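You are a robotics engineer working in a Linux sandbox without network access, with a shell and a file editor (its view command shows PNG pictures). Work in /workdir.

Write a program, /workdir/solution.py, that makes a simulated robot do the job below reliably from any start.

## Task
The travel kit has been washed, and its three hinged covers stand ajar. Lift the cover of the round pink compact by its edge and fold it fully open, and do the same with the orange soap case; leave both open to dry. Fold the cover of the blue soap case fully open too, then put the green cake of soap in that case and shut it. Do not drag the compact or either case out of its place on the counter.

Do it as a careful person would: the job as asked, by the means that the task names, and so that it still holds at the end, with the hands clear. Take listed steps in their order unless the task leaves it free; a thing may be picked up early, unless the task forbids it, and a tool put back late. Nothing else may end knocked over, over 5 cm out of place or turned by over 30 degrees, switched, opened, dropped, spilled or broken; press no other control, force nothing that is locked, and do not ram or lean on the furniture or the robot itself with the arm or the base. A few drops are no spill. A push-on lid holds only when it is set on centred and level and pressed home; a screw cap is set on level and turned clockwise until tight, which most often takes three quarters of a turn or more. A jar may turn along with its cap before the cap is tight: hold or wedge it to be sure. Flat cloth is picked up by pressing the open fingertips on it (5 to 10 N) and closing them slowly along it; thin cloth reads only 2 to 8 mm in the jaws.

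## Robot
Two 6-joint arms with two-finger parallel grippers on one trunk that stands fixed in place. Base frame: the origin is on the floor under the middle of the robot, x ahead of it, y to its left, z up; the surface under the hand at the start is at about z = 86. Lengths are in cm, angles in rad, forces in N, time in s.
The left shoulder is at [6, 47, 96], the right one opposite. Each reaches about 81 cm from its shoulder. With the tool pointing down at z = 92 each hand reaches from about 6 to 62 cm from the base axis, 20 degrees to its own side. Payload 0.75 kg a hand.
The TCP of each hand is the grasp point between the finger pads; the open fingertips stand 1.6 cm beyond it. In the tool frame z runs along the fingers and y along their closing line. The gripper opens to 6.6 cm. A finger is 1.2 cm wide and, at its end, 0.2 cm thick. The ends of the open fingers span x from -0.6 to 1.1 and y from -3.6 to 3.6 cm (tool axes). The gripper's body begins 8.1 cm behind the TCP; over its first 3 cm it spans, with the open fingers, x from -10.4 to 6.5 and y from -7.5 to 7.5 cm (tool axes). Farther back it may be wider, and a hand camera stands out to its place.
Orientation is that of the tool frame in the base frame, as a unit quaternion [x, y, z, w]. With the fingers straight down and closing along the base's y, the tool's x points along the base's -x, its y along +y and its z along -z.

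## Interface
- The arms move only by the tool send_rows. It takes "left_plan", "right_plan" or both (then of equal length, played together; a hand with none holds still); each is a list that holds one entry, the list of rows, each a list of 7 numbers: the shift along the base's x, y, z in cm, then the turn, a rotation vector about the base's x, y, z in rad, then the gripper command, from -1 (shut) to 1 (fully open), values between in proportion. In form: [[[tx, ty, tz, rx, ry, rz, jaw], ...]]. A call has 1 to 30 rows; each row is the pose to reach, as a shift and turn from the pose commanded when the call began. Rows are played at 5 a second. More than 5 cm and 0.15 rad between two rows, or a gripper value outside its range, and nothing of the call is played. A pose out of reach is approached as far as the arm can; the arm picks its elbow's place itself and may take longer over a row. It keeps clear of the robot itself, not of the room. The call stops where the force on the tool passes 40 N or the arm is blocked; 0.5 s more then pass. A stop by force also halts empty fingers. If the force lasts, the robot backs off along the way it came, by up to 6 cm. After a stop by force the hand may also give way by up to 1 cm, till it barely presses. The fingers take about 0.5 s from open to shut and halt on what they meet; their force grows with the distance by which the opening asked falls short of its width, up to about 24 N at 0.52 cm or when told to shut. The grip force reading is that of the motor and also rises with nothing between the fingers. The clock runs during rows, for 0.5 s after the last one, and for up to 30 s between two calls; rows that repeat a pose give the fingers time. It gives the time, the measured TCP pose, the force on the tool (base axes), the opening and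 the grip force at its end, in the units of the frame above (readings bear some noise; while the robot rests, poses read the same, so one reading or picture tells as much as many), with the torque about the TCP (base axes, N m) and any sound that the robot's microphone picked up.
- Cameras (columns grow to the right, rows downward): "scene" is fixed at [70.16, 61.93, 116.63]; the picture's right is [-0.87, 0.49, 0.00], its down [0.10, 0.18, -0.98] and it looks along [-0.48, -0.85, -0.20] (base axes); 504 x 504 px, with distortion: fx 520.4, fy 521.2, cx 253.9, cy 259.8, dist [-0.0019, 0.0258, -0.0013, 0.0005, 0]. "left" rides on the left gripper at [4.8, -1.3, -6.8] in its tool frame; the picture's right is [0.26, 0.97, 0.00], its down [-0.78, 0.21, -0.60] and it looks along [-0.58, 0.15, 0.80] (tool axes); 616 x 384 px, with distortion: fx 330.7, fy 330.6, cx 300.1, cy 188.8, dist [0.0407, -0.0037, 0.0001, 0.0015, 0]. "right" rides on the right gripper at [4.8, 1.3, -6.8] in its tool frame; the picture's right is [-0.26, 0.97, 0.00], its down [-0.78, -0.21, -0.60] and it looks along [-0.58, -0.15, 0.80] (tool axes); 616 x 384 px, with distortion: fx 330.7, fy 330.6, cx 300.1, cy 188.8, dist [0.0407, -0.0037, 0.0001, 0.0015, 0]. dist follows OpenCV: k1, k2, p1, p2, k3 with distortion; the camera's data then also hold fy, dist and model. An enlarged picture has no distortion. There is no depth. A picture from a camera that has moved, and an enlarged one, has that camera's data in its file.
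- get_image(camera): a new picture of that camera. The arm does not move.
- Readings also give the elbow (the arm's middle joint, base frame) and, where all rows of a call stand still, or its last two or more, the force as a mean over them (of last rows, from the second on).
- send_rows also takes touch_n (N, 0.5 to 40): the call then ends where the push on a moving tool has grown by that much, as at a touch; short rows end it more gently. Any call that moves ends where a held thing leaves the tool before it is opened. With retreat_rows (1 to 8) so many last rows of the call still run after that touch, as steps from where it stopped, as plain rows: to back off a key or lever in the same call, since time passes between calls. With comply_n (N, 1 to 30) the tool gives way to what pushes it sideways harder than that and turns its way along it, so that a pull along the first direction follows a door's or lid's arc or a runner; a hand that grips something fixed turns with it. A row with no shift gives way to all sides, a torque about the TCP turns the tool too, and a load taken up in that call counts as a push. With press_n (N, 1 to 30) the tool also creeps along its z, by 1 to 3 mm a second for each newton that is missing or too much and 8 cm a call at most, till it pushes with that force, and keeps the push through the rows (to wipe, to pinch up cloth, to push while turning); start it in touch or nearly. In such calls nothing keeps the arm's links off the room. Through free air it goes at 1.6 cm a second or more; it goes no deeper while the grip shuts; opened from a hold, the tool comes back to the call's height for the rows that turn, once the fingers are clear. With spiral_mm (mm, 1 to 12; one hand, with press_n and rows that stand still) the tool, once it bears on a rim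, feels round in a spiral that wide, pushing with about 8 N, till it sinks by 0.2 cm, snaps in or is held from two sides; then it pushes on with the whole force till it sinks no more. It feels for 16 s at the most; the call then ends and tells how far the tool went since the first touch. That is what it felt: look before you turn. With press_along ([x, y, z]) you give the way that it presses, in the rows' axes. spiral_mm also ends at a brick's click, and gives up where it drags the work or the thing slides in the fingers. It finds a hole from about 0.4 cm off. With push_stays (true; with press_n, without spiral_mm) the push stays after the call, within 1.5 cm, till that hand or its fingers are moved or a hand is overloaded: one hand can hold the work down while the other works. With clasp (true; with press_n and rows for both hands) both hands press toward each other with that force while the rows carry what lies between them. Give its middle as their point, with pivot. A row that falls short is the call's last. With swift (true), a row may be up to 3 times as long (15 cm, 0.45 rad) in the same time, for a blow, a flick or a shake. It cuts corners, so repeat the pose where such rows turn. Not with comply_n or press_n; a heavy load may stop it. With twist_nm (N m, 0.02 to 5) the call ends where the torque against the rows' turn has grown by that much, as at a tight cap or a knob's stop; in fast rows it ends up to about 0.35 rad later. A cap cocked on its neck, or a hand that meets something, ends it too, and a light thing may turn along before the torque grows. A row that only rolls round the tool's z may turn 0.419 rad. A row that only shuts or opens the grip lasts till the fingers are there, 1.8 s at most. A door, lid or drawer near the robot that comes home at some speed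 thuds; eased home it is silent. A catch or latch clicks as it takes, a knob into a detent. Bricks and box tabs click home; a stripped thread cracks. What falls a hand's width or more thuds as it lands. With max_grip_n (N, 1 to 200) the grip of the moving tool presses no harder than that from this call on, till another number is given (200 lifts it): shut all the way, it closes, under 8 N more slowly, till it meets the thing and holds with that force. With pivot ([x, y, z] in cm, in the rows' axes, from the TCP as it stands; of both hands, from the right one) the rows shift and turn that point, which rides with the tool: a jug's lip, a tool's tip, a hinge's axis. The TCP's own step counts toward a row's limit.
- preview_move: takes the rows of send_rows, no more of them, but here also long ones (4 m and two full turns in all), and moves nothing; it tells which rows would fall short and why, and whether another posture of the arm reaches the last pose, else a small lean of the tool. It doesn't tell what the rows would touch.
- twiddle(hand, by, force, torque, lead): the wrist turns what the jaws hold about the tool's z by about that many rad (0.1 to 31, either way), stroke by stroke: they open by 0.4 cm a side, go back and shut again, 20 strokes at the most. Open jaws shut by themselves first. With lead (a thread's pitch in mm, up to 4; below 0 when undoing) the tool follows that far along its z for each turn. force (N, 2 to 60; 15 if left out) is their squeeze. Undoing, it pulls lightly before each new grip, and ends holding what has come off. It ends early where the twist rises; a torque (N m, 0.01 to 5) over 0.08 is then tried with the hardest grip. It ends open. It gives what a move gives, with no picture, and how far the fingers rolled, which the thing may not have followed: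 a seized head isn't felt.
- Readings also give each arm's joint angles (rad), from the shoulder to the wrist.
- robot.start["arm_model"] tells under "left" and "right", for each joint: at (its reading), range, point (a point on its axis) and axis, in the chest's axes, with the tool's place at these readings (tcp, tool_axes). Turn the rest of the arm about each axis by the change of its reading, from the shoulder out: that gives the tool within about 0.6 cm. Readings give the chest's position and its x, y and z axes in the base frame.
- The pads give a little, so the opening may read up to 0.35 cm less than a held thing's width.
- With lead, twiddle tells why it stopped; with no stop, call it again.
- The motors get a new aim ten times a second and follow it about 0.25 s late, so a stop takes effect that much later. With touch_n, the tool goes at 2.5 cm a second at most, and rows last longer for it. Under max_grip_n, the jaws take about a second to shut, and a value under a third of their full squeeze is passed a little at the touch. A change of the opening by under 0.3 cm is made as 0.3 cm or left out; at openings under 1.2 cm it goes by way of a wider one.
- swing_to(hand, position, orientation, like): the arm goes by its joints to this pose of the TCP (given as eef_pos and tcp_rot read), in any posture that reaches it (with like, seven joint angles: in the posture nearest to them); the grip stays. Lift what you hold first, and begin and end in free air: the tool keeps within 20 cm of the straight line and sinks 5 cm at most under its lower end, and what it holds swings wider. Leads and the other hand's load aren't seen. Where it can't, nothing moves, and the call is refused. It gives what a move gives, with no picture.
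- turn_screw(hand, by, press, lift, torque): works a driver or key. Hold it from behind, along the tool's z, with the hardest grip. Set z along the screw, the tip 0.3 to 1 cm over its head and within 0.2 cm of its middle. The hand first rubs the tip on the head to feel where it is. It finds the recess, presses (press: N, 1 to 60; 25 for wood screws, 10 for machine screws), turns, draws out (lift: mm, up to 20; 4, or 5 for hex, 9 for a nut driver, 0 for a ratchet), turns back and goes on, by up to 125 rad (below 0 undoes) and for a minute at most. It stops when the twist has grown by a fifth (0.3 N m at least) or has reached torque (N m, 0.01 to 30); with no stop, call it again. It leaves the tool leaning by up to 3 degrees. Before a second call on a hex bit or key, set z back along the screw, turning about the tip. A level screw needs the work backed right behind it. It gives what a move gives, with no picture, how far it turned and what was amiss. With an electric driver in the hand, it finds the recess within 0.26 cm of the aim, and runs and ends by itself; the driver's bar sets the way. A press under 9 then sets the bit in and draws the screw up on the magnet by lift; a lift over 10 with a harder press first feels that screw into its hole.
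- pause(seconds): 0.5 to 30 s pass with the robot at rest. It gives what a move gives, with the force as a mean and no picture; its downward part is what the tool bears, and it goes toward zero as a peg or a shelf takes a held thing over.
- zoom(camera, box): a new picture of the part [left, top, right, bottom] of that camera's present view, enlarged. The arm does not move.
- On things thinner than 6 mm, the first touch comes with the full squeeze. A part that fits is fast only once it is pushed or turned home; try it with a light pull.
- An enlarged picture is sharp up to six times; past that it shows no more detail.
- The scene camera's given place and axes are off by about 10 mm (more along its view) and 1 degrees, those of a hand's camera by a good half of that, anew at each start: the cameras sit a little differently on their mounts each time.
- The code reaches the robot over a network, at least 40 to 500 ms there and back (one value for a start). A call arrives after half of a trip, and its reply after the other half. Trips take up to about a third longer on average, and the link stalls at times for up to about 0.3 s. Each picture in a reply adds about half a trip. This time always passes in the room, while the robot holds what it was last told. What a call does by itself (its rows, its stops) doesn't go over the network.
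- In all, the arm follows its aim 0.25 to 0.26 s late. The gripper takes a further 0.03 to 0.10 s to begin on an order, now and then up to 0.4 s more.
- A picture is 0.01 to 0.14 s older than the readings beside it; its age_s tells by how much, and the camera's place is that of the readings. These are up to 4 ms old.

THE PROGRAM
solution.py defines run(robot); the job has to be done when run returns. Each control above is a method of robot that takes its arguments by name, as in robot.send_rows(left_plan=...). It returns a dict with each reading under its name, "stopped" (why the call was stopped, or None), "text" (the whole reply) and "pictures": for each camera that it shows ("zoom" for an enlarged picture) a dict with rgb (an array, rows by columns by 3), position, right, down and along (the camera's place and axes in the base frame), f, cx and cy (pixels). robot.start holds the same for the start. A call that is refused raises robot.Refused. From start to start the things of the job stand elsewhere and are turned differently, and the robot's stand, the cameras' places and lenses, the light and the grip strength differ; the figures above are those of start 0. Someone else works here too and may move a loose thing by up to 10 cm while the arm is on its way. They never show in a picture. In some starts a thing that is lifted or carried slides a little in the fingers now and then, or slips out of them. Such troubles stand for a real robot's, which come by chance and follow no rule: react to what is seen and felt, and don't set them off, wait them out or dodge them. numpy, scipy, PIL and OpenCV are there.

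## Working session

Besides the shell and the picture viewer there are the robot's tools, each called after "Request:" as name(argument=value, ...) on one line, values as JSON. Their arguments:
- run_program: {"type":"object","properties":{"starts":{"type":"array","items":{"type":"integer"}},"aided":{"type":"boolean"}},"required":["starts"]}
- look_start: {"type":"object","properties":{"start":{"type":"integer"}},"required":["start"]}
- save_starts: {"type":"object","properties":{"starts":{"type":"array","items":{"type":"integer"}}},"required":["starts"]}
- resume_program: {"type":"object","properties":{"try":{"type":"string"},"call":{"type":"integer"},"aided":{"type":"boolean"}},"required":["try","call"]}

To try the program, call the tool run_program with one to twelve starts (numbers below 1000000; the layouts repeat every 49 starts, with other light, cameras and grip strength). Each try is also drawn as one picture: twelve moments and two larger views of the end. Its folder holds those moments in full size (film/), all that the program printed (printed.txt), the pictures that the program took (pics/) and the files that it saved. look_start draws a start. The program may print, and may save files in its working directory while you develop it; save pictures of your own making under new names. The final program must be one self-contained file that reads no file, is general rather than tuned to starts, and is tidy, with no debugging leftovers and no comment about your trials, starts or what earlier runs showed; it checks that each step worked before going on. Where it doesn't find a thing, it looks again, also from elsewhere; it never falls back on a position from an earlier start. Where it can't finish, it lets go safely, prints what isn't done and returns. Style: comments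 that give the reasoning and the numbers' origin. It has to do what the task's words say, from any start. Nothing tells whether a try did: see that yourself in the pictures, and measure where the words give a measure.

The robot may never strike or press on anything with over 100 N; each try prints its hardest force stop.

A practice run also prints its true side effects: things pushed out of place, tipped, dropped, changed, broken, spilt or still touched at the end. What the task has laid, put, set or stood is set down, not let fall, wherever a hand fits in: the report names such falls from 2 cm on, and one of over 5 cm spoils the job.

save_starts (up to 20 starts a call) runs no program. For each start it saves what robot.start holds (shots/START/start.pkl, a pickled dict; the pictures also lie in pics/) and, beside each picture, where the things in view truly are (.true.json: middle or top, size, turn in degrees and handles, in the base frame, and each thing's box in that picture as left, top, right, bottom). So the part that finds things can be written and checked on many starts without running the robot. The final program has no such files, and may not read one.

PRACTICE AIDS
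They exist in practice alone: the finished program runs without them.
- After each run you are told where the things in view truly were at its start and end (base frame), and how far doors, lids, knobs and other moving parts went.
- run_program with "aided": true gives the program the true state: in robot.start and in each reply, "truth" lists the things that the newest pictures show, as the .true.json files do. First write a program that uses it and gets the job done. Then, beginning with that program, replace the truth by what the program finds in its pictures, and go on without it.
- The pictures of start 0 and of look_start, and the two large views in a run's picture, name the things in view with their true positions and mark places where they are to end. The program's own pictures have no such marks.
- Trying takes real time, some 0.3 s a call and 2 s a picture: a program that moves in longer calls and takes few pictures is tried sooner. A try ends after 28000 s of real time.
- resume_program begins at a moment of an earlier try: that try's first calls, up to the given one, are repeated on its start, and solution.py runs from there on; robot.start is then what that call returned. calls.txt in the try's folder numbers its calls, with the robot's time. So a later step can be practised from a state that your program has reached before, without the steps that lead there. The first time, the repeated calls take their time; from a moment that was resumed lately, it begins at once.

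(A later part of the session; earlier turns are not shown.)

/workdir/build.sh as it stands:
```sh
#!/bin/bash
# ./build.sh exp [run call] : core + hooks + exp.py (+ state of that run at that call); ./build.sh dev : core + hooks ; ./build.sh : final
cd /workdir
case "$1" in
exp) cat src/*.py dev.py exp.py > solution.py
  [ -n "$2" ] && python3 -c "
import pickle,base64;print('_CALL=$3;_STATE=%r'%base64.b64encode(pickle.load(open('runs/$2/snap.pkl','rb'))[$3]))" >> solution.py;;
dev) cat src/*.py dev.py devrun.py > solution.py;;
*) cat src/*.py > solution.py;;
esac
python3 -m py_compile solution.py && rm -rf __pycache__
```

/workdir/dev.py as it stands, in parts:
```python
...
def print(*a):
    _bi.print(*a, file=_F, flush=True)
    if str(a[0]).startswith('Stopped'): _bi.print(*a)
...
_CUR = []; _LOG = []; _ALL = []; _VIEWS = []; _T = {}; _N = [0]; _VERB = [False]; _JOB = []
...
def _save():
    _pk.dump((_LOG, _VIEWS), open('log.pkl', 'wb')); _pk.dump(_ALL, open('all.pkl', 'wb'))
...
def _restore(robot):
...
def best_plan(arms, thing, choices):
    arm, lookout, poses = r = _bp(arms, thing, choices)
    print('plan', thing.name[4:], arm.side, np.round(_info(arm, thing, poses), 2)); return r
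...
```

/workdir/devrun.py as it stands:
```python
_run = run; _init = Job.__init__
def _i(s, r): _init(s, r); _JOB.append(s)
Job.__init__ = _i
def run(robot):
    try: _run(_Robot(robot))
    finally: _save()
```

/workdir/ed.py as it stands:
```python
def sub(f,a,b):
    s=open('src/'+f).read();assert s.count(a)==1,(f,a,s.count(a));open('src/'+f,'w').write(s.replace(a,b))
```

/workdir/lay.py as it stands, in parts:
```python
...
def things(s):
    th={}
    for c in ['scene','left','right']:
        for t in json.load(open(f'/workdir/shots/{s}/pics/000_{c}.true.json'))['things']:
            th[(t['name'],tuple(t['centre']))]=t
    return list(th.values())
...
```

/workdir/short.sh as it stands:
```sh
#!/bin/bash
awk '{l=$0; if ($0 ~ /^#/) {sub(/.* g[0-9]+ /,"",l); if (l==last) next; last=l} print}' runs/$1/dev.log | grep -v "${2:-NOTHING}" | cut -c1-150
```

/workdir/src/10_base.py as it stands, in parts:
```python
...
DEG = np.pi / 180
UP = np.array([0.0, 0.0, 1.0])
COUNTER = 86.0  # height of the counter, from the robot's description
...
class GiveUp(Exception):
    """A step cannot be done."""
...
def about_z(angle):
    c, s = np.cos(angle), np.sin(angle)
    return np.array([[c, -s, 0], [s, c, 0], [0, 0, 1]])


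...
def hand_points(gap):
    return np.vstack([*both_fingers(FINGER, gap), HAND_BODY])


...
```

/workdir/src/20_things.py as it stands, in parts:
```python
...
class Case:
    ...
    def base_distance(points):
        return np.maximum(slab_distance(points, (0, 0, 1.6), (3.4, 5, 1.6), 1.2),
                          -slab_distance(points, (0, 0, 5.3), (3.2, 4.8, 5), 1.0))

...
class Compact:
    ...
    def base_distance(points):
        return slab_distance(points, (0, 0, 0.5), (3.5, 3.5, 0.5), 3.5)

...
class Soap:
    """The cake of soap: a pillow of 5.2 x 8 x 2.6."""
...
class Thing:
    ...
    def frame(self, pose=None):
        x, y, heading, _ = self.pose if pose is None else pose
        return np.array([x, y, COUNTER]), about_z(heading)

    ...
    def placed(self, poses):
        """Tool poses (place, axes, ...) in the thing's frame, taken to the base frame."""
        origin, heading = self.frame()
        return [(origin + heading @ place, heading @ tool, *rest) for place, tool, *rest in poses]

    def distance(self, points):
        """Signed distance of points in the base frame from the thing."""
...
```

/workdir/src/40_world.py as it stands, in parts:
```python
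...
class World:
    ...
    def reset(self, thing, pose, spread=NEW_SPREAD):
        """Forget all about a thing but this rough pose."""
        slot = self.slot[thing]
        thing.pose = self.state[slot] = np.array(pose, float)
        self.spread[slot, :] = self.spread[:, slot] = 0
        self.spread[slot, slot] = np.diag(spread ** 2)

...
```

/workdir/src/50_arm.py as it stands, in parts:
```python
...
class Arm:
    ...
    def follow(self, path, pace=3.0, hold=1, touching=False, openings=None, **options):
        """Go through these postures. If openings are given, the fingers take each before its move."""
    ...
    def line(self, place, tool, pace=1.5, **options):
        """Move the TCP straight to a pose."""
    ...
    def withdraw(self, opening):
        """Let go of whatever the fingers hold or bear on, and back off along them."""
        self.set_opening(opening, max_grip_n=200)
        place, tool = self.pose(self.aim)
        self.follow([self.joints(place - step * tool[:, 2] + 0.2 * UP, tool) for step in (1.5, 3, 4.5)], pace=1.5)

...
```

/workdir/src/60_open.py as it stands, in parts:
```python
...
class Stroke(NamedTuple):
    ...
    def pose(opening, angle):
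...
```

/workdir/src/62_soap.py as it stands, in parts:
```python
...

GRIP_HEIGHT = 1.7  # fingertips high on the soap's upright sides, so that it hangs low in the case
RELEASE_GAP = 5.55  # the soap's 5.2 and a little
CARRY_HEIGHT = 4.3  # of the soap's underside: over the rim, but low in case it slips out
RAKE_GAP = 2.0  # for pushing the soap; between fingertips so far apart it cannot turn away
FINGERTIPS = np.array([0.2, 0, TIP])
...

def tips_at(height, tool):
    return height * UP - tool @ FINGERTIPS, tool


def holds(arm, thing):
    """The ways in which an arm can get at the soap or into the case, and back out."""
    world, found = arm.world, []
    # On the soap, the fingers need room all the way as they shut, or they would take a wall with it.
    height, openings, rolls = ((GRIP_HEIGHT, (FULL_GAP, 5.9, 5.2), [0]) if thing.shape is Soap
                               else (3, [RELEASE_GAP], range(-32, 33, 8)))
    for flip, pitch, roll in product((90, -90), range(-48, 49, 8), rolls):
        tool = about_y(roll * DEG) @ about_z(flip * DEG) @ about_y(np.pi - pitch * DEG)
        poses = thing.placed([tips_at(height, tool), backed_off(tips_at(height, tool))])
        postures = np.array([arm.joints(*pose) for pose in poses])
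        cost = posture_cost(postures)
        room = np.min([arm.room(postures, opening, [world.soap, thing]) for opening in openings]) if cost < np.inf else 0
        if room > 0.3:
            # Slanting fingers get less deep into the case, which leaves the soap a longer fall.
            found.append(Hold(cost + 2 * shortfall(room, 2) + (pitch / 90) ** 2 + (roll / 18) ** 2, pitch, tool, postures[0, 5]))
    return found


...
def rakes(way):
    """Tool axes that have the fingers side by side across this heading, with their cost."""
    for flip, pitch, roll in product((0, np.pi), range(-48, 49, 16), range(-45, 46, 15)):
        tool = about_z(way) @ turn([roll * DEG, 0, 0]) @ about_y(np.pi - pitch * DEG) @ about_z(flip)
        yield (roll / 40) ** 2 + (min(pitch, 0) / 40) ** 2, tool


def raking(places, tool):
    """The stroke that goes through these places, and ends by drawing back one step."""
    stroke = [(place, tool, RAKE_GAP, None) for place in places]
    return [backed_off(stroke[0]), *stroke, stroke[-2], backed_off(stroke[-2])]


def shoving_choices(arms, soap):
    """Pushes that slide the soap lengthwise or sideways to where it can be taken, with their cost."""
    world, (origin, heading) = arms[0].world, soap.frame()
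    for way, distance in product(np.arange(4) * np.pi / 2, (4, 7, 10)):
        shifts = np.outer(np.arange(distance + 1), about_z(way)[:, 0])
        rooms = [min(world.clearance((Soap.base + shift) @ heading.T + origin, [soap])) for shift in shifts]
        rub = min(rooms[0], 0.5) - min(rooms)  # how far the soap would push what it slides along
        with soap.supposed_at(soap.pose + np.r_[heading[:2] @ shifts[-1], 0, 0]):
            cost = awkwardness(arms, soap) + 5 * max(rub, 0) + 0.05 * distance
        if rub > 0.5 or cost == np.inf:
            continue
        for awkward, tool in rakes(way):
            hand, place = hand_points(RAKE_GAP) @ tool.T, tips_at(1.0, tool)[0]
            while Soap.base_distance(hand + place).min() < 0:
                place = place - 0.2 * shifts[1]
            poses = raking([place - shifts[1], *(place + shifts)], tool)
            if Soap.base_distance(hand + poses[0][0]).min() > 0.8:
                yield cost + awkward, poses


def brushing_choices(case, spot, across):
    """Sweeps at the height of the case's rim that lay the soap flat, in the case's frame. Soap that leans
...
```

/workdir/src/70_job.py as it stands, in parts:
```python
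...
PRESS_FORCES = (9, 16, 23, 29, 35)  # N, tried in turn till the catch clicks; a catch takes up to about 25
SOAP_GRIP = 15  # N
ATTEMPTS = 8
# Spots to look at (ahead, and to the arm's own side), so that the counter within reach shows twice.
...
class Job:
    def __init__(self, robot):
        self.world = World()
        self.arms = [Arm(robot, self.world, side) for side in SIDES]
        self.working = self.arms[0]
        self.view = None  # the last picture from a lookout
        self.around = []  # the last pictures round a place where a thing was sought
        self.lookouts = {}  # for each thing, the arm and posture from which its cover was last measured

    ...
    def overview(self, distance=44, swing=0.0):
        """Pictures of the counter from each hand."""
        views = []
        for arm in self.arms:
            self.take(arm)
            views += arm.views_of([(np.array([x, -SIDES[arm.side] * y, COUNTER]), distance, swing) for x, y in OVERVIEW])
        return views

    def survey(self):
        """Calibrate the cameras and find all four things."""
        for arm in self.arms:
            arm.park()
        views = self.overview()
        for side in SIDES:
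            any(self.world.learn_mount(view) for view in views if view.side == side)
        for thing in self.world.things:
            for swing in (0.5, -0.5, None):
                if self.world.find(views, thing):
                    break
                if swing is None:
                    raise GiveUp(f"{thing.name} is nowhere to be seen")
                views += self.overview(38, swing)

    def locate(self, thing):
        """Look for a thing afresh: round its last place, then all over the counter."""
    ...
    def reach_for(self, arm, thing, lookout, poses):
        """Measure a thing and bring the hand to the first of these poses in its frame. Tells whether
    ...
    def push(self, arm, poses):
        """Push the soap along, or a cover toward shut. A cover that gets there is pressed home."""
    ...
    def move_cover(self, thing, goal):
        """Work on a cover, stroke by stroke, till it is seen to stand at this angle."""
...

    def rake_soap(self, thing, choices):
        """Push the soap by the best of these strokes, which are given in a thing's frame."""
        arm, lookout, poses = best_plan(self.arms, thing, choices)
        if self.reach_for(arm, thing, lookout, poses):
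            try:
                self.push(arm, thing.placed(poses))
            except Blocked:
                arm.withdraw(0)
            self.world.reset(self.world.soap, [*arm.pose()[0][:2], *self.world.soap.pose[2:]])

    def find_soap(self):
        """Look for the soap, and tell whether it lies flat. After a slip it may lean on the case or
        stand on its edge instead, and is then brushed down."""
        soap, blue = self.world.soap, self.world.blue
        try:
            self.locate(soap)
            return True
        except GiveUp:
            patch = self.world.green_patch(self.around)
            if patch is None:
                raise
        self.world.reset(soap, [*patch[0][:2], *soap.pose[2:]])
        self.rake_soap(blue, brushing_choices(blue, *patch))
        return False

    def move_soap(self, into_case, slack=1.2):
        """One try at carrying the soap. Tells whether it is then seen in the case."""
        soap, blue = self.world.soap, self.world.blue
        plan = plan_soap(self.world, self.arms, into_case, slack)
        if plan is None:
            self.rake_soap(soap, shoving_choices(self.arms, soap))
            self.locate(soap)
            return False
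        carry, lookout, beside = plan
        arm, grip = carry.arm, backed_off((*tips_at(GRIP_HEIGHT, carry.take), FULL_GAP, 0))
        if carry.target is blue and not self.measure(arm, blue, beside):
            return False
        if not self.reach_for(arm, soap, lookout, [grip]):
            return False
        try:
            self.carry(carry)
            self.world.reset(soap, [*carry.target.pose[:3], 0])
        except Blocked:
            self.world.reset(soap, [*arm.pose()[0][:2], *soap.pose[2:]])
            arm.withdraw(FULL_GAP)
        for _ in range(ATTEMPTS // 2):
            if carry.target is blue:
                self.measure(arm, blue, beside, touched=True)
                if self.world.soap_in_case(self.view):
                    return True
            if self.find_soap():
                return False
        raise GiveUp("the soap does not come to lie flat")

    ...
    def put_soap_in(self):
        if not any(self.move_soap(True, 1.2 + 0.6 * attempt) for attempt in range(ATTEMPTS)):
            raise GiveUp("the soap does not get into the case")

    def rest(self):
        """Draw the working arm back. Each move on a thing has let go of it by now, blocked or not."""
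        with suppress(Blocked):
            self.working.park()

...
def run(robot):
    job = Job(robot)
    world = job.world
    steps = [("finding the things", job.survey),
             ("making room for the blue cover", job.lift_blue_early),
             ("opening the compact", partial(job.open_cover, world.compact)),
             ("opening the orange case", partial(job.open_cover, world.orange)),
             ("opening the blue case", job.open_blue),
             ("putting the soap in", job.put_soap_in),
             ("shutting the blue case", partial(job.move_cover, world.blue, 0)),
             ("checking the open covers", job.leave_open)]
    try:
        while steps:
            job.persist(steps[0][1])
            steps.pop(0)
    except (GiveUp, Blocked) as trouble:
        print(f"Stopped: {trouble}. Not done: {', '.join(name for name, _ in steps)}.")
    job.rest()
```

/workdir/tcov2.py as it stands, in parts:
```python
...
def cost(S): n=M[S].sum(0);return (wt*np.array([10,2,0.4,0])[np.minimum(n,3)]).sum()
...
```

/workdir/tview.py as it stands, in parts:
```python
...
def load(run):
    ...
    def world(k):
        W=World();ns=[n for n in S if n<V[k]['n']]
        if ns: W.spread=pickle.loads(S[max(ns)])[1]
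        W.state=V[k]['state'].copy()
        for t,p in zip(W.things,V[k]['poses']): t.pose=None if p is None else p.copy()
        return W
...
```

```bash
cd /workdir && python - <<'EOF'
from ed import sub
sub('62_soap.py','''GRIP_HEIGHT = 1.7  # fingertips high on the soap's upright sides, so that it hangs low in the case
''','''GRIP_HEIGHT = 1.4  # high, so that the soap hangs low in the case; from 2 cm up its round top squeezes out
''')
sub('62_soap.py','''def tips_at(height, tool):
    return height * UP - tool @ FINGERTIPS, tool
''','''def tips_at(height, tool):
    """The pose that has the fingertips, which are 1 cm wide, with their lower corner at this height."""
    return (height + 0.5 * abs(tool[2, 0])) * UP - tool @ FINGERTIPS, tool
''')
sub('62_soap.py','else (3, [RELEASE_GAP], range(-32, 33, 8)))','else (2.7, [RELEASE_GAP], range(-32, 33, 8)))')
sub('62_soap.py','''def shoving_choices(arms, soap):''','''def slides(thing, way, distance):
    """Strokes that slide a thing this far, pushing low on its side, with their cost. `way` is a
    heading in the thing's frame."""
    (origin, heading), step = thing.frame(), about_z(way)[:, 0]
    for awkward, tool in rakes(way):
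        hand, place = (hand_points(RAKE_GAP) @ tool.T) @ heading.T + origin, tips_at(0.8, tool)[0]
        while thing.distance(hand + heading @ place).min() < 0:
            place = place - 0.2 * step
        poses = raking([place - step, *np.linspace(place, place + distance * step, int(distance) + 1)], tool)
        if thing.distance(hand + heading @ poses[0][0]).min() > 0.8:
            yield awkward, poses


def shoving_choices(arms, soap):''')
sub('62_soap.py','''        if rub > 0.5 or cost == np.inf:
            continue
        for awkward, tool in rakes(way):
            hand, place = hand_points(RAKE_GAP) @ tool.T, tips_at(1.0, tool)[0]
            while Soap.base_distance(hand + place).min() < 0:
                place = place - 0.2 * shifts[1]
            poses = raking([place - shifts[1], *(place + shifts)], tool)
            if Soap.base_distance(hand + poses[0][0]).min() > 0.8:
                yield cost + awkward, poses
''','''        if rub <= 0.5 and cost < np.inf:
            yield from ((cost + awkward, poses) for awkward, poses in slides(soap, way, distance))
''')
sub('70_job.py','''    def rake_soap(self, thing, choices):
        """Push the soap by the best of these strokes, which are given in a thing's frame."""
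        arm, lookout, poses = best_plan(self.arms, thing, choices)
        if self.reach_for(arm, thing, lookout, poses):
            try:
                self.push(arm, thing.placed(poses))
            except Blocked:
                arm.withdraw(0)
            self.world.reset(self.world.soap, [*arm.pose()[0][:2], *self.world.soap.pose[2:]])
''','''    def rake(self, pushed, thing, choices):
        """Push something by the best of these strokes, which are given in a thing's frame."""
        arm, lookout, poses = best_plan(self.arms, thing, choices)
        if self.reach_for(arm, thing, lookout, poses):
            try:
                self.push(arm, thing.placed(poses))
            except Blocked:
                arm.withdraw(0)
            self.world.reset(pushed, [*arm.pose()[0][:2], *pushed.pose[2:]])
''')
sub('70_job.py','self.rake_soap(blue, brushing_choices(blue, *patch))','self.rake(soap, blue, brushing_choices(blue, *patch))')
sub('70_job.py','self.rake_soap(soap, shoving_choices(self.arms, soap))','self.rake(soap, soap, shoving_choices(self.arms, soap))')
sub('70_job.py','''    def rest(self):''','''    def put_blue_back(self):
        """Soap that slips can knock the blue case aside. Once shut, it is then slid back to its place,
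        along one of its edges at a time."""
        blue = self.world.blue
        for pushes_left in range(ATTEMPTS // 2, -1, -1):
            origin, heading = blue.frame()
            off = (self.blue_home - origin) @ heading
            if np.linalg.norm(off) < IN_PLACE:
                return
            if not pushes_left:
                raise GiveUp("the blue case stays out of its place")
            way = np.round(np.arctan2(off[1], off[0]) / (90 * DEG)) * 90 * DEG
            self.rake(blue, blue, slides(blue, way, np.abs(off).max()))
            self.locate(blue)
            self.move_cover(blue, 0)

    def rest(self):''')
sub('70_job.py','''        self.lookouts = {}  #''','''        self.blue_home = None  # where the blue case stood at first
        self.lookouts = {}  #''')
sub('70_job.py','''                views += self.overview(38, swing)
''','''                views += self.overview(38, swing)
        self.blue_home = self.world.blue.frame()[0]
''')
sub('70_job.py','''SOAP_GRIP = 15  # N
''','''IN_PLACE = 2.3  # the strokes shift a case by up to 1.5 cm, and its first place is known to 0.8 cm
SOAP_GRIP = 15  # N
''')
sub('70_job.py','''("checking the open covers", job.leave_open)]''','''("checking the open covers", job.leave_open),
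             ("checking the blue case's place", job.put_blue_back)]''')
EOF
grep -n "rake_soap" src/*.py dev.py exp*.py; sed -n '/def push(self/,/def stands_at/p' src/70_job.py; grep -n "def guess_poses" -A32 src/30_vision.py
```

```text
    def push(self, arm, poses):
        """Push the soap along, or a cover toward shut. A cover that gets there is pressed home."""
        _, (place, tool, _, _), *stroke, clear, away = poses
        arm.line(place, tool)
        arm.clicked = False
        arm.follow([arm.joints(place, tool) for place, tool, _, _ in stroke], pace=0.5, touching=True)
        place, _, _, angle = stroke[-1]
        for force in PRESS_FORCES if angle == 0 else ():
            arm.follow([arm.leaning(place - 0.2 * UP, tool, force)], pace=0.5, hold=2, touching=True)
            if arm.clicked:
                break
        arm.line(*clear[:2], pace=0.7)
        arm.line(*away[:2])

    def stands_at(self, thing, goal):
195:def guess_poses(view, thing, angles):
196-    """Likely poses of a thing in a view: for each patch of its colour, those headings and cover
197-    angles whose outline has that colour just inside it and not just outside."""
198-    mask = view.mask(thing.colour)
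199-    _, _, stats, _ = cv2.connectedComponentsWithStats(cv2.morphologyEx(mask, cv2.MORPH_CLOSE, np.ones((5, 5))))
200-    guesses = []
201-    for left, top, width, height, area in sorted(stats[1:].tolist(), key=lambda s: -s[4])[:5]:
202-        middle = np.array([left + width / 2, top + height / 2])
203-        spot = view.ground(middle, COUNTER + 2.5)
204-        if spot is None:
205-            continue
206-        per_cm = view.focal[0] / max((spot - view.place) @ view.axes[:, 2], 5)
207-        if not 8 < area / per_cm ** 2 < 220:  # cm2: from the compact's rim to an open case
208-            continue
209-        # A window of 24 cm round the patch, at 4 pixels a cm.
210-        scale = 4 / per_cm
211-        warp = np.c_[np.eye(2) * scale, 48 - middle * scale]
212-        window = cv2.warpAffine(cv2.GaussianBlur(mask.astype(np.float32), (0, 0), 0.4 / scale), warp, (96, 96))
213-        ranked = []
214-        for heading in np.arange(0, 360 if thing.shape.cover else 180, 15) * DEG:
215-            for angle in angles:
216-                hulls = [view.hull(solid @ about_z(heading).T + [*spot[:2], COUNTER]) * scale
217-                         for solid in thing.solids(angle)[:2]]
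218-                corner = (np.vstack(hulls).min(0) + np.vstack(hulls).max(0)) / 2 - 36
219-                shape = np.zeros((72, 72), np.float32)
220-                for hull in hulls:
221-                    cv2.fillConvexPoly(shape, np.round((hull - corner) * 8).astype(np.int32), 1, shift=3)
222-                band = shape - cv2.blur(shape, (7, 7))
223-                _, match, _, at = cv2.minMaxLoc(cv2.matchTemplate(window, band, cv2.TM_CCORR))
224-                shift = (np.array(at) - warp[:, 2] - corner) / scale
225-                moved = view.ground(middle + shift, COUNTER + 2.5)
226-                if moved is not None:
227-                    ranked.append((match / np.linalg.norm(band), np.r_[moved[:2], heading, angle]))
```

```bash
cd /workdir && python - <<'EOF'
from ed import sub
sub('70_job.py','''        arm.line(place, tool)
        arm.clicked = False
        arm.follow([arm.joints''','''        arm.line(place, tool)
        arm.follow([arm.joints''')
sub('70_job.py','''            if self.reach_for(arm, thing, lookout, poses):
                try:
                    (self.spread''','''            if self.reach_for(arm, thing, lookout, poses):
                arm.clicked = False
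                try:
                    (self.spread''')
sub('70_job.py','"""Push the soap along, or a cover toward shut.','"""Push a thing along, or a cover toward shut.')
EOF
cat > exp.py <<'EOF'
def run(robot):
    try:
        J = _restore(robot); W = J.world
        _CUR[:] = [W.blue]
        for home in ([53.5, 11.8], [50.0, 9.0]):
            J.blue_home = np.r_[home, COUNTER]
            J.put_blue_back(); _CUR[:] = [W.blue]
            print('DONE', home, W.blue.pose)
        J.rest()
    except GiveUp as e: print('Stopped', e)
    finally: _save()
EOF
./build.sh exp 051_start288 328
```

```text
(no output)
```

Request:
resume_program(try="051_start288", call=328, aided=true)

```text
start 288: the program ran to its end; ended at 847 s after 72 calls; force stops 0; side effects: none; picture: runs/053_start288/film.png
truly, at the start (base frame, cm): compact lid middle [46.5, -9.2, 90.0], turned to 50.0 degrees (shut 0.0, open 125.0); soap case lid middle [52.3, 12.7, 91.5], turned to 29.8 degrees (shut 0.0, open 130.0); soap case lid middle [35.7, 23.8, 91.5], turned to 29.8 degrees (shut 0.0, open 130.0); cake of soap middle [34.9, 7.7, 87.3], turned -89.0 degrees; soap case middle [52.9, 12.4, 87.6], turned 65.0 degrees; soap case middle [35.0, 23.8, 87.6], turned -90.0 degrees; powder compact middle [45.0, -9.2, 86.5], turned -90.0 degrees; press stud middle [51.6, 26.5, 86.7], turned -96.0 degrees; press stud middle [51.5, 29.2, 86.7], turned -100.0 degrees; press stud middle [54.1, 26.6, 86.7], turned -91.0 degrees; press stud middle [51.8, 31.8, 86.7], turned -88.0 degrees; stud tray middle [53.9, 28.0, 86.7], turned -90.0 degrees; press stud middle [54.1, 29.4, 86.7], turned -100.0 degrees; press stud middle [54.2, 31.9, 86.7], turned -99.0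 degrees; tailor chalk middle [49.9, 40.9, 86.3], turned 20.0 degrees; press lever middle [67.7, 19.0, 114.3], turned to -0.0 degrees (shut 0.0, open 38.0)
truly, at the end (base frame, cm): compact lid middle [50.7, -8.8, 89.8], turned to 125.0 degrees (shut 0.0, open 125.0); soap case lid middle [50.2, 10.1, 89.8], turned to -0.0 degrees (shut 0.0, open 130.0); soap case lid middle [40.7, 23.8, 91.6], turned to 130.0 degrees (shut 0.0, open 130.0); cake of soap middle [50.0, 10.1, 87.7], turned -104.0 degrees; soap case middle [50.2, 10.1, 87.6], turned 75.0 degrees; thread spool middle [50.9, 49.0, 88.6], turned 0.0 degrees; thimble middle [48.9, 55.0, 87.1], turned 0.0 degrees; tailor chalk middle [49.9, 40.9, 86.3], turned 20.0 degrees; folded glasses middle [51.9, -56.2, 88.1], turned -85.0 degrees; soap case middle [34.7, 23.8, 87.6], turned -90.0 degrees; measuring jug middle [54.9, -34.3, 93.2], turned -60.0 degrees; press stud middle [50.0, 28.9, 86.7], turned -97.0 degrees; thread spool middle [58.9, 50.0, 88.6], turned 0.0 degrees; press stud middle [52.4, 28.7, 86.7], turned -107.0 degrees; leather tab middle [51.9, 65.0, 86.2], turned -86.0 degrees; press stud middle [49.1, 23.7, 86.7], turned -104.0 degrees
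truly, parts that move: compact lid turns from 0 (shut) to 125 (open) degrees: 50 at the start, 49.9 to 125 on the way, 125 at the end; soap case lid turns from 0 (shut) to 130 (open) degrees: 29.8 at the start, 29.8 to 29.8 on the way, 29.8 at the end; soap case lid turns from 0 (shut) to 130 (open) degrees: 29.8 at the start, 29.8 to 130 on the way, 130 at the end; press lever turns from 0 (shut) to 38 (open) degrees: -0 at the start, -0 to -0 on the way, -0 at the end; soap case lid turns from 0 (shut) to 130 (open) degrees: 29.8 at the start, 29.8 to 29.8 on the way, 29.8 at the end; soap case lid turns from 0 (shut) to 130 (open) degrees: 29.8 at the start, 29.8 to 29.8 on the way, 29.8 at the end; soap case lid turns from 0 (shut) to 130 (open) degrees: 53.8 at the start, 53.8 to 73.4 on the way, 73.4 at the end; soap case lid turns from 0 (shut) to 130 (open) degrees: 63.6 at the start, 63.6 to 69.1 on the way, 69.1 at the end
```

```bash
cd /workdir && ./short.sh 053_start288 | cut -c1-135 | head -60; python - <<'EOF'
import pickle,numpy as np
A=pickle.load(open('runs/053_start288/all.pkl','rb'));last=None
for n,f,t,T in A:
    for o in T or []:
        if o['name']=='stud tray':
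            if last is None: print(o)
            if last is None or np.abs(np.subtract(o['centre'],last)).max()>0.15: print(n,f,o['centre'],o['yaw'])
            last=o['centre']
EOF
```

```text
plan blue case left [-1.    0.    2.   42.74  1.22  0.03  1.22  0.65]
#329 e[-1  1  1] gap 6.6/6.6 F[-14  13  -6] g0 53.4 15.4 87.6 59 0 -0 |
 #330 view 50 blue case q 0.89 seen 1.00 est [54.   14.74 58.08  0.95] chg [ 0.06  0.05 -0.  ] true [53.4, 15.4, 87.6, 59.0, 0, -0.0]
 #333 entry 51 blue case LOST est [54.   14.74 58.08  0.95] chg  true [53.4, 15.4, 87.6, 59.0, 0, -0.0]
 #336 view 52 blue case q 0.88 seen 1.00 est [53.99 14.76 58.09  0.7 ] chg [-0.01  0.03 -0.01] true [53.4, 15.4, 87.6, 59.0, 0, -0.0]
 #339 entry 53 blue case LOST est [53.99 14.76 58.09  0.7 ] chg  true [53.4, 15.4, 87.6, 59.0, 0, -0.0]
#341 e[1 3 1] gap 2.0/2.0 F[17 -7 -6] g0 52.9 13.6 87.6 64 0 -0 |
 #348 view 54 blue case LOST est [ 53.53  12.99 242.96  -0.16] chg  true [52.9, 13.6, 87.6, 64.0, 0, -0.0]
 #350 view 55 blue case q 0.82 seen 0.51 est [ 53.53  12.99 242.98  -0.69] chg [ 0.   -0.   -0.02] true [52.9, 13.6, 87.6, 64.0, 0, -0.
 #353 view 56 blue case LOST est [ 53.53  12.99 242.98  -0.69] chg  true [52.9, 13.6, 87.6, 64.0, 0, -0.0]
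DONE [53.5, 11.8] [53.53 12.99  5.81 -0.01]
plan blue case left [-1.    0.    2.   42.74  1.24  0.02  0.95  2.7 ]
 #355 view 57 blue case q 0.85 seen 1.00 est [ 53.54  12.98 243.19  -0.46] chg [ 0.02 -0.01 -0.02] true [52.9, 13.6, 87.6, 64.0, 0, -0.
 #358 entry 58 blue case LOST est [ 53.54  12.98 243.19  -0.46] chg  true [52.9, 13.6, 87.6, 64.0, 0, -0.0]
 #361 view 59 blue case q 0.84 seen 1.00 est [ 53.53  12.97 243.3   -0.46] chg [-0.02 -0.01 -0.03] true [52.9, 13.6, 87.6, 64.0, 0, -0.
 #364 entry 60 blue case LOST est [ 53.53  12.97 243.3   -0.46] chg  true [52.9, 13.6, 87.6, 64.0, 0, -0.0]
#366 e[2 2 2] gap 2.0/2.0 F[-12  11   2] g0 52 9.6 87.6 75 0 -0 |
 #372 view 61 blue case LOST est [52.63  9.01 74.9  -0.04] chg  true [52.0, 9.6, 87.6, 75.0, 0, -0.0]
 #374 view 62 blue case q 0.94 seen 0.67 est [52.63  9.01 74.9  -0.04] chg [-0.   -0.   -0.03] true [52.0, 9.6, 87.6, 75.0, 0, -0.0]
 #377 view 63 blue case LOST est [52.63  9.01 74.9  -0.04] chg  true [52.0, 9.6, 87.6, 75.0, 0, -0.0]
plan blue case left [-1.    0.    2.   32.    0.54  0.11  1.02  5.35]
 #379 view 64 blue case q 0.95 seen 1.00 est [52.63  8.99 74.73  0.36] chg [-0.02 -0.04 -0.02] true [52.0, 9.6, 87.6, 75.0, 0, -0.0]
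 #382 entry 65 blue case LOST est [52.63  8.99 74.73  0.36] chg  true [52.0, 9.6, 87.6, 75.0, 0, -0.0]
 #385 view 66 blue case q 0.93 seen 1.00 est [52.59  9.01 74.66  0.52] chg [-0.05  0.02 -0.03] true [52.0, 9.6, 87.6, 75.0, 0, -0.0]
 #388 entry 67 blue case LOST est [52.59  9.01 74.66  0.52] chg  true [52.0, 9.6, 87.6, 75.0, 0, -0.0]
 #395 view 68 blue case q 0.91 seen 1.00 est [50.78  9.48 74.68  0.62] chg [-0.03 -0.01 -0.01] true [50.2, 10.1, 87.6, 75.0, 0, -0.0]
 #397 view 69 blue case q 0.92 seen 1.00 est [50.8   9.49 74.88  0.33] chg [ 0.03  0.02 -0.05] true [50.2, 10.1, 87.6, 75.0, 0, -0.0]
 #399 view 70 blue case q 0.86 seen 0.91 est [50.77  9.49 74.93  0.3 ] chg [-0.07  0.   -0.02] true [50.2, 10.1, 87.6, 75.0, 0, -0.0]
DONE [50.0, 9.0] [50.77  9.49  2.88  0.01]
#400 e[1 0 0] gap 6.6/6.6 F[10 -1  6] g0 50.2 10.1 87.6 75 0 -0 |
{'name': 'stud tray', 'centre': [53.9, 28.0, 86.7], 'size': [12.0, 9.0, 1.4], 'yaw': -90.0, 'tilt': 0, 'foot_top_z': [86.0, 87.4]}
329 send_rows [53.9, 28.0, 86.7] -90.0
366 send_rows [51.6, 24.8, 86.7] -98.0
```

View /workdir/runs/053_start288/film.png

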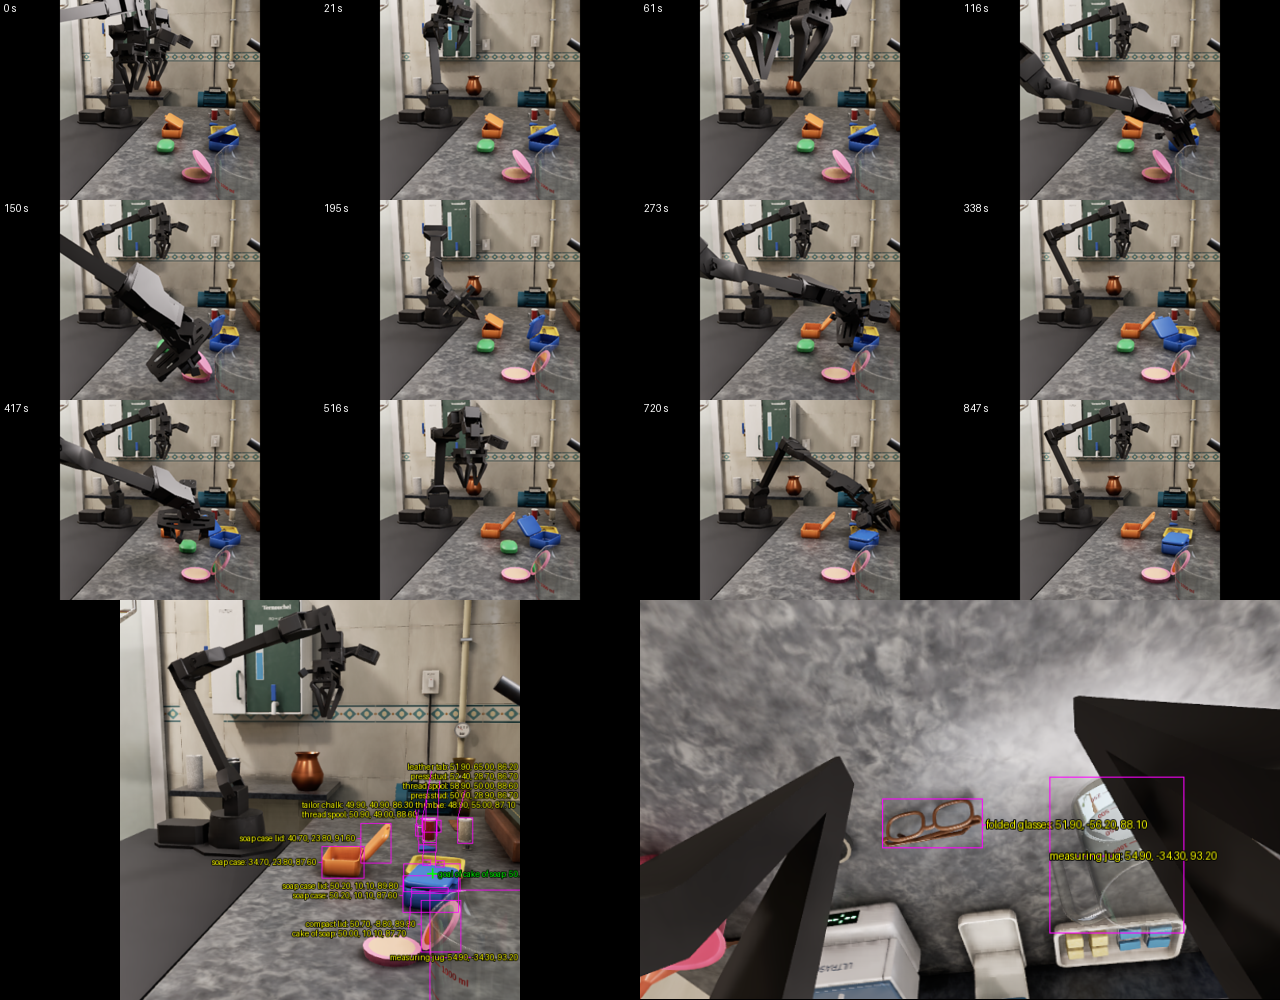

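```bash
cd /workdir && python - <<'EOF'
from ed import sub
sub('62_soap.py','''def slides(thing, way, distance):
    """Strokes that slide a thing this far, pushing low on its side, with their cost. `way` is a
    heading in the thing's frame."""''','''def slides(thing, way, distance, height):
    """Strokes that slide a thing this far, pushing on its side at this height, with their cost.
    `way` is a heading in the thing's frame."""''')
sub('62_soap.py','tips_at(0.8, tool)[0]','tips_at(height, tool)[0]')
sub('62_soap.py','slides(soap, way, distance))','slides(soap, way, distance, 0.8))')
sub('70_job.py','''            self.rake(blue, blue, slides(blue, way, np.abs(off).max()))
''','''            self.rake(blue, blue, slides(blue, way, np.abs(off).max(), 2.2))  # over the rim of a flat tray
            self.world.reset(blue, [*self.blue_home[:2], *blue.pose[2:]])
''')
sub('70_job.py','''            raise GiveUp("the soap does not get into the case")
''','''            raise GiveUp("the soap does not get into the case")
        self.world.things.remove(self.world.soap)  # it goes with the case now
''')
EOF
sed -i 's/^        _CUR\[:\] = \[W.blue\]$/        _CUR[:] = [W.blue]; W.things.remove(W.soap)/' exp.py && ./build.sh exp 051_start288 328
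```

```text
(no output)
```

Request:
resume_program(try="051_start288", call=328, aided=true)

```text
start 288: the program ran to its end; ended at 773 s after 36 calls; force stops 0; side effects: none; picture: runs/054_start288/film.png
truly, at the start (base frame, cm): compact lid middle [46.5, -9.2, 90.0], turned to 50.0 degrees (shut 0.0, open 125.0); soap case lid middle [52.3, 12.7, 91.5], turned to 29.8 degrees (shut 0.0, open 130.0); soap case lid middle [35.7, 23.8, 91.5], turned to 29.8 degrees (shut 0.0, open 130.0); cake of soap middle [34.9, 7.7, 87.3], turned -89.0 degrees; soap case middle [52.9, 12.4, 87.6], turned 65.0 degrees; soap case middle [35.0, 23.8, 87.6], turned -90.0 degrees; powder compact middle [45.0, -9.2, 86.5], turned -90.0 degrees; press stud middle [51.6, 26.5, 86.7], turned -96.0 degrees; press stud middle [51.5, 29.2, 86.7], turned -100.0 degrees; press stud middle [54.1, 26.6, 86.7], turned -91.0 degrees; press stud middle [51.8, 31.8, 86.7], turned -88.0 degrees; stud tray middle [53.9, 28.0, 86.7], turned -90.0 degrees; press stud middle [54.1, 29.4, 86.7], turned -100.0 degrees; press stud middle [54.2, 31.9, 86.7], turned -99.0 degrees; tailor chalk middle [49.9, 40.9, 86.3], turned 20.0 degrees; press lever middle [67.7, 19.0, 114.3], turned to -0.0 degrees (shut 0.0, open 38.0)
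truly, at the end (base frame, cm): compact lid middle [50.7, -8.8, 89.8], turned to 125.0 degrees (shut 0.0, open 125.0); soap case lid middle [50.6, 9.2, 89.8], turned to -0.0 degrees (shut 0.0, open 130.0); soap case lid middle [40.7, 23.8, 91.6], turned to 130.0 degrees (shut 0.0, open 130.0); cake of soap middle [50.4, 9.4, 87.7], turned -116.0 degrees; soap case middle [50.6, 9.2, 87.6], turned 64.0 degrees; thread spool middle [50.9, 49.0, 88.6], turned 0.0 degrees; thimble middle [48.9, 55.0, 87.1], turned 0.0 degrees; tailor chalk middle [49.9, 40.9, 86.3], turned 20.0 degrees; soap case middle [34.7, 23.8, 87.6], turned -90.0 degrees; folded glasses middle [51.9, -56.2, 88.1], turned -85.0 degrees; measuring jug middle [54.9, -34.3, 93.2], turned -60.0 degrees; press stud middle [51.8, 31.8, 86.7], turned -88.0 degrees; press stud middle [51.5, 29.2, 86.7], turned -100.0 degrees; thread spool middle [58.9, 50.0, 88.6], turned 0.0 degrees; press stud middle [54.2, 31.9, 86.7], turned -99.0 degrees; leather tab middle [51.9, 65.0, 86.2], turned -86.0 degrees
truly, parts that move: compact lid turns from 0 (shut) to 125 (open) degrees: 50 at the start, 50 to 125 on the way, 125 at the end; soap case lid turns from 0 (shut) to 130 (open) degrees: 29.8 at the start, 29.8 to 29.8 on the way, 29.8 at the end; soap case lid turns from 0 (shut) to 130 (open) degrees: 29.8 at the start, 29.8 to 29.8 on the way, 29.8 at the end; press lever turns from 0 (shut) to 38 (open) degrees: -0 at the start, -0 to -0 on the way, -0 at the end; soap case lid turns from 0 (shut) to 130 (open) degrees: -0 at the start, -0 to -0 on the way, -0 at the end; soap case lid turns from 0 (shut) to 130 (open) degrees: 130 at the start, 130 to 130 on the way, 130 at the end; press ram slides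 from 0 (shut) to 38 (open) mm: 0 at the start, 0 to 0 on the way, 0 at the end; peg jaw turns from 0 (shut) to 22 (open) degrees: -0 at the start, -0 to -0 on the way, -0 at the end
```

```bash
cd /workdir && ./build.sh && wc -l solution.py src/*.py && (python -m pyflakes solution.py 2>&1 | head) ; awk 'length>120' solution.py | wc -l; head -60 solution.py
```

```text
  1808 solution.py
   165 src/10_base.py
   149 src/20_things.py
   262 src/30_vision.py
   212 src/40_world.py
   246 src/50_arm.py
    43 src/55_plan.py
   106 src/60_open.py
   206 src/62_soap.py
    61 src/64_shut.py
   358 src/70_job.py
  3616 total
python3.13: No module named pyflakes
18
"""Opens the compact and both soap cases of the travel kit, puts the soap into the blue case and shuts it.

Things are found and measured by fitting their outlines to pictures of the hand cameras, and the same
fits calibrate the arms. Every move on a thing is planned in that thing's frame, is preceded by a fresh
look at it, and is followed by another that checks the result. Lengths are in cm, angles in rad.
"""
import re
from contextlib import contextmanager, suppress
from copy import copy
from functools import cache, partial
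from itertools import islice, product
from typing import NamedTuple

import cv2
import numpy as np
from scipy.ndimage import map_coordinates
from scipy.spatial.transform import Rotation

DEG = np.pi / 180
UP = np.array([0.0, 0.0, 1.0])
COUNTER = 86.0  # height of the counter, from the robot's description
SIDES = {"left": -1, "right": 1}


class GiveUp(Exception):
    """A step cannot be done."""


def turn(vector):
    return cv2.Rodrigues(np.asarray(vector, float))[0]


def turn_vector(matrix):
    return Rotation.from_matrix(matrix).as_rotvec()


def about_y(angle):
    c, s = np.cos(angle), np.sin(angle)
    return np.array([[c, 0, s], [0, 1, 0], [-s, 0, c]])


def about_z(angle):
    c, s = np.cos(angle), np.sin(angle)
    return np.array([[c, -s, 0], [s, c, 0], [0, 0, 1]])


def unit(vector):
    return vector / np.linalg.norm(vector)


def axes(first, second):
    """A right-handed frame along `first`, its second axis as near to `second` as can be."""
    first = unit(first)
    second = unit(second - first * (second @ first))
    return np.c_[first, second, np.cross(first, second)]


def wrap(angle):
    return (angle + np.pi) % (2 * np.pi) - np.pi
```

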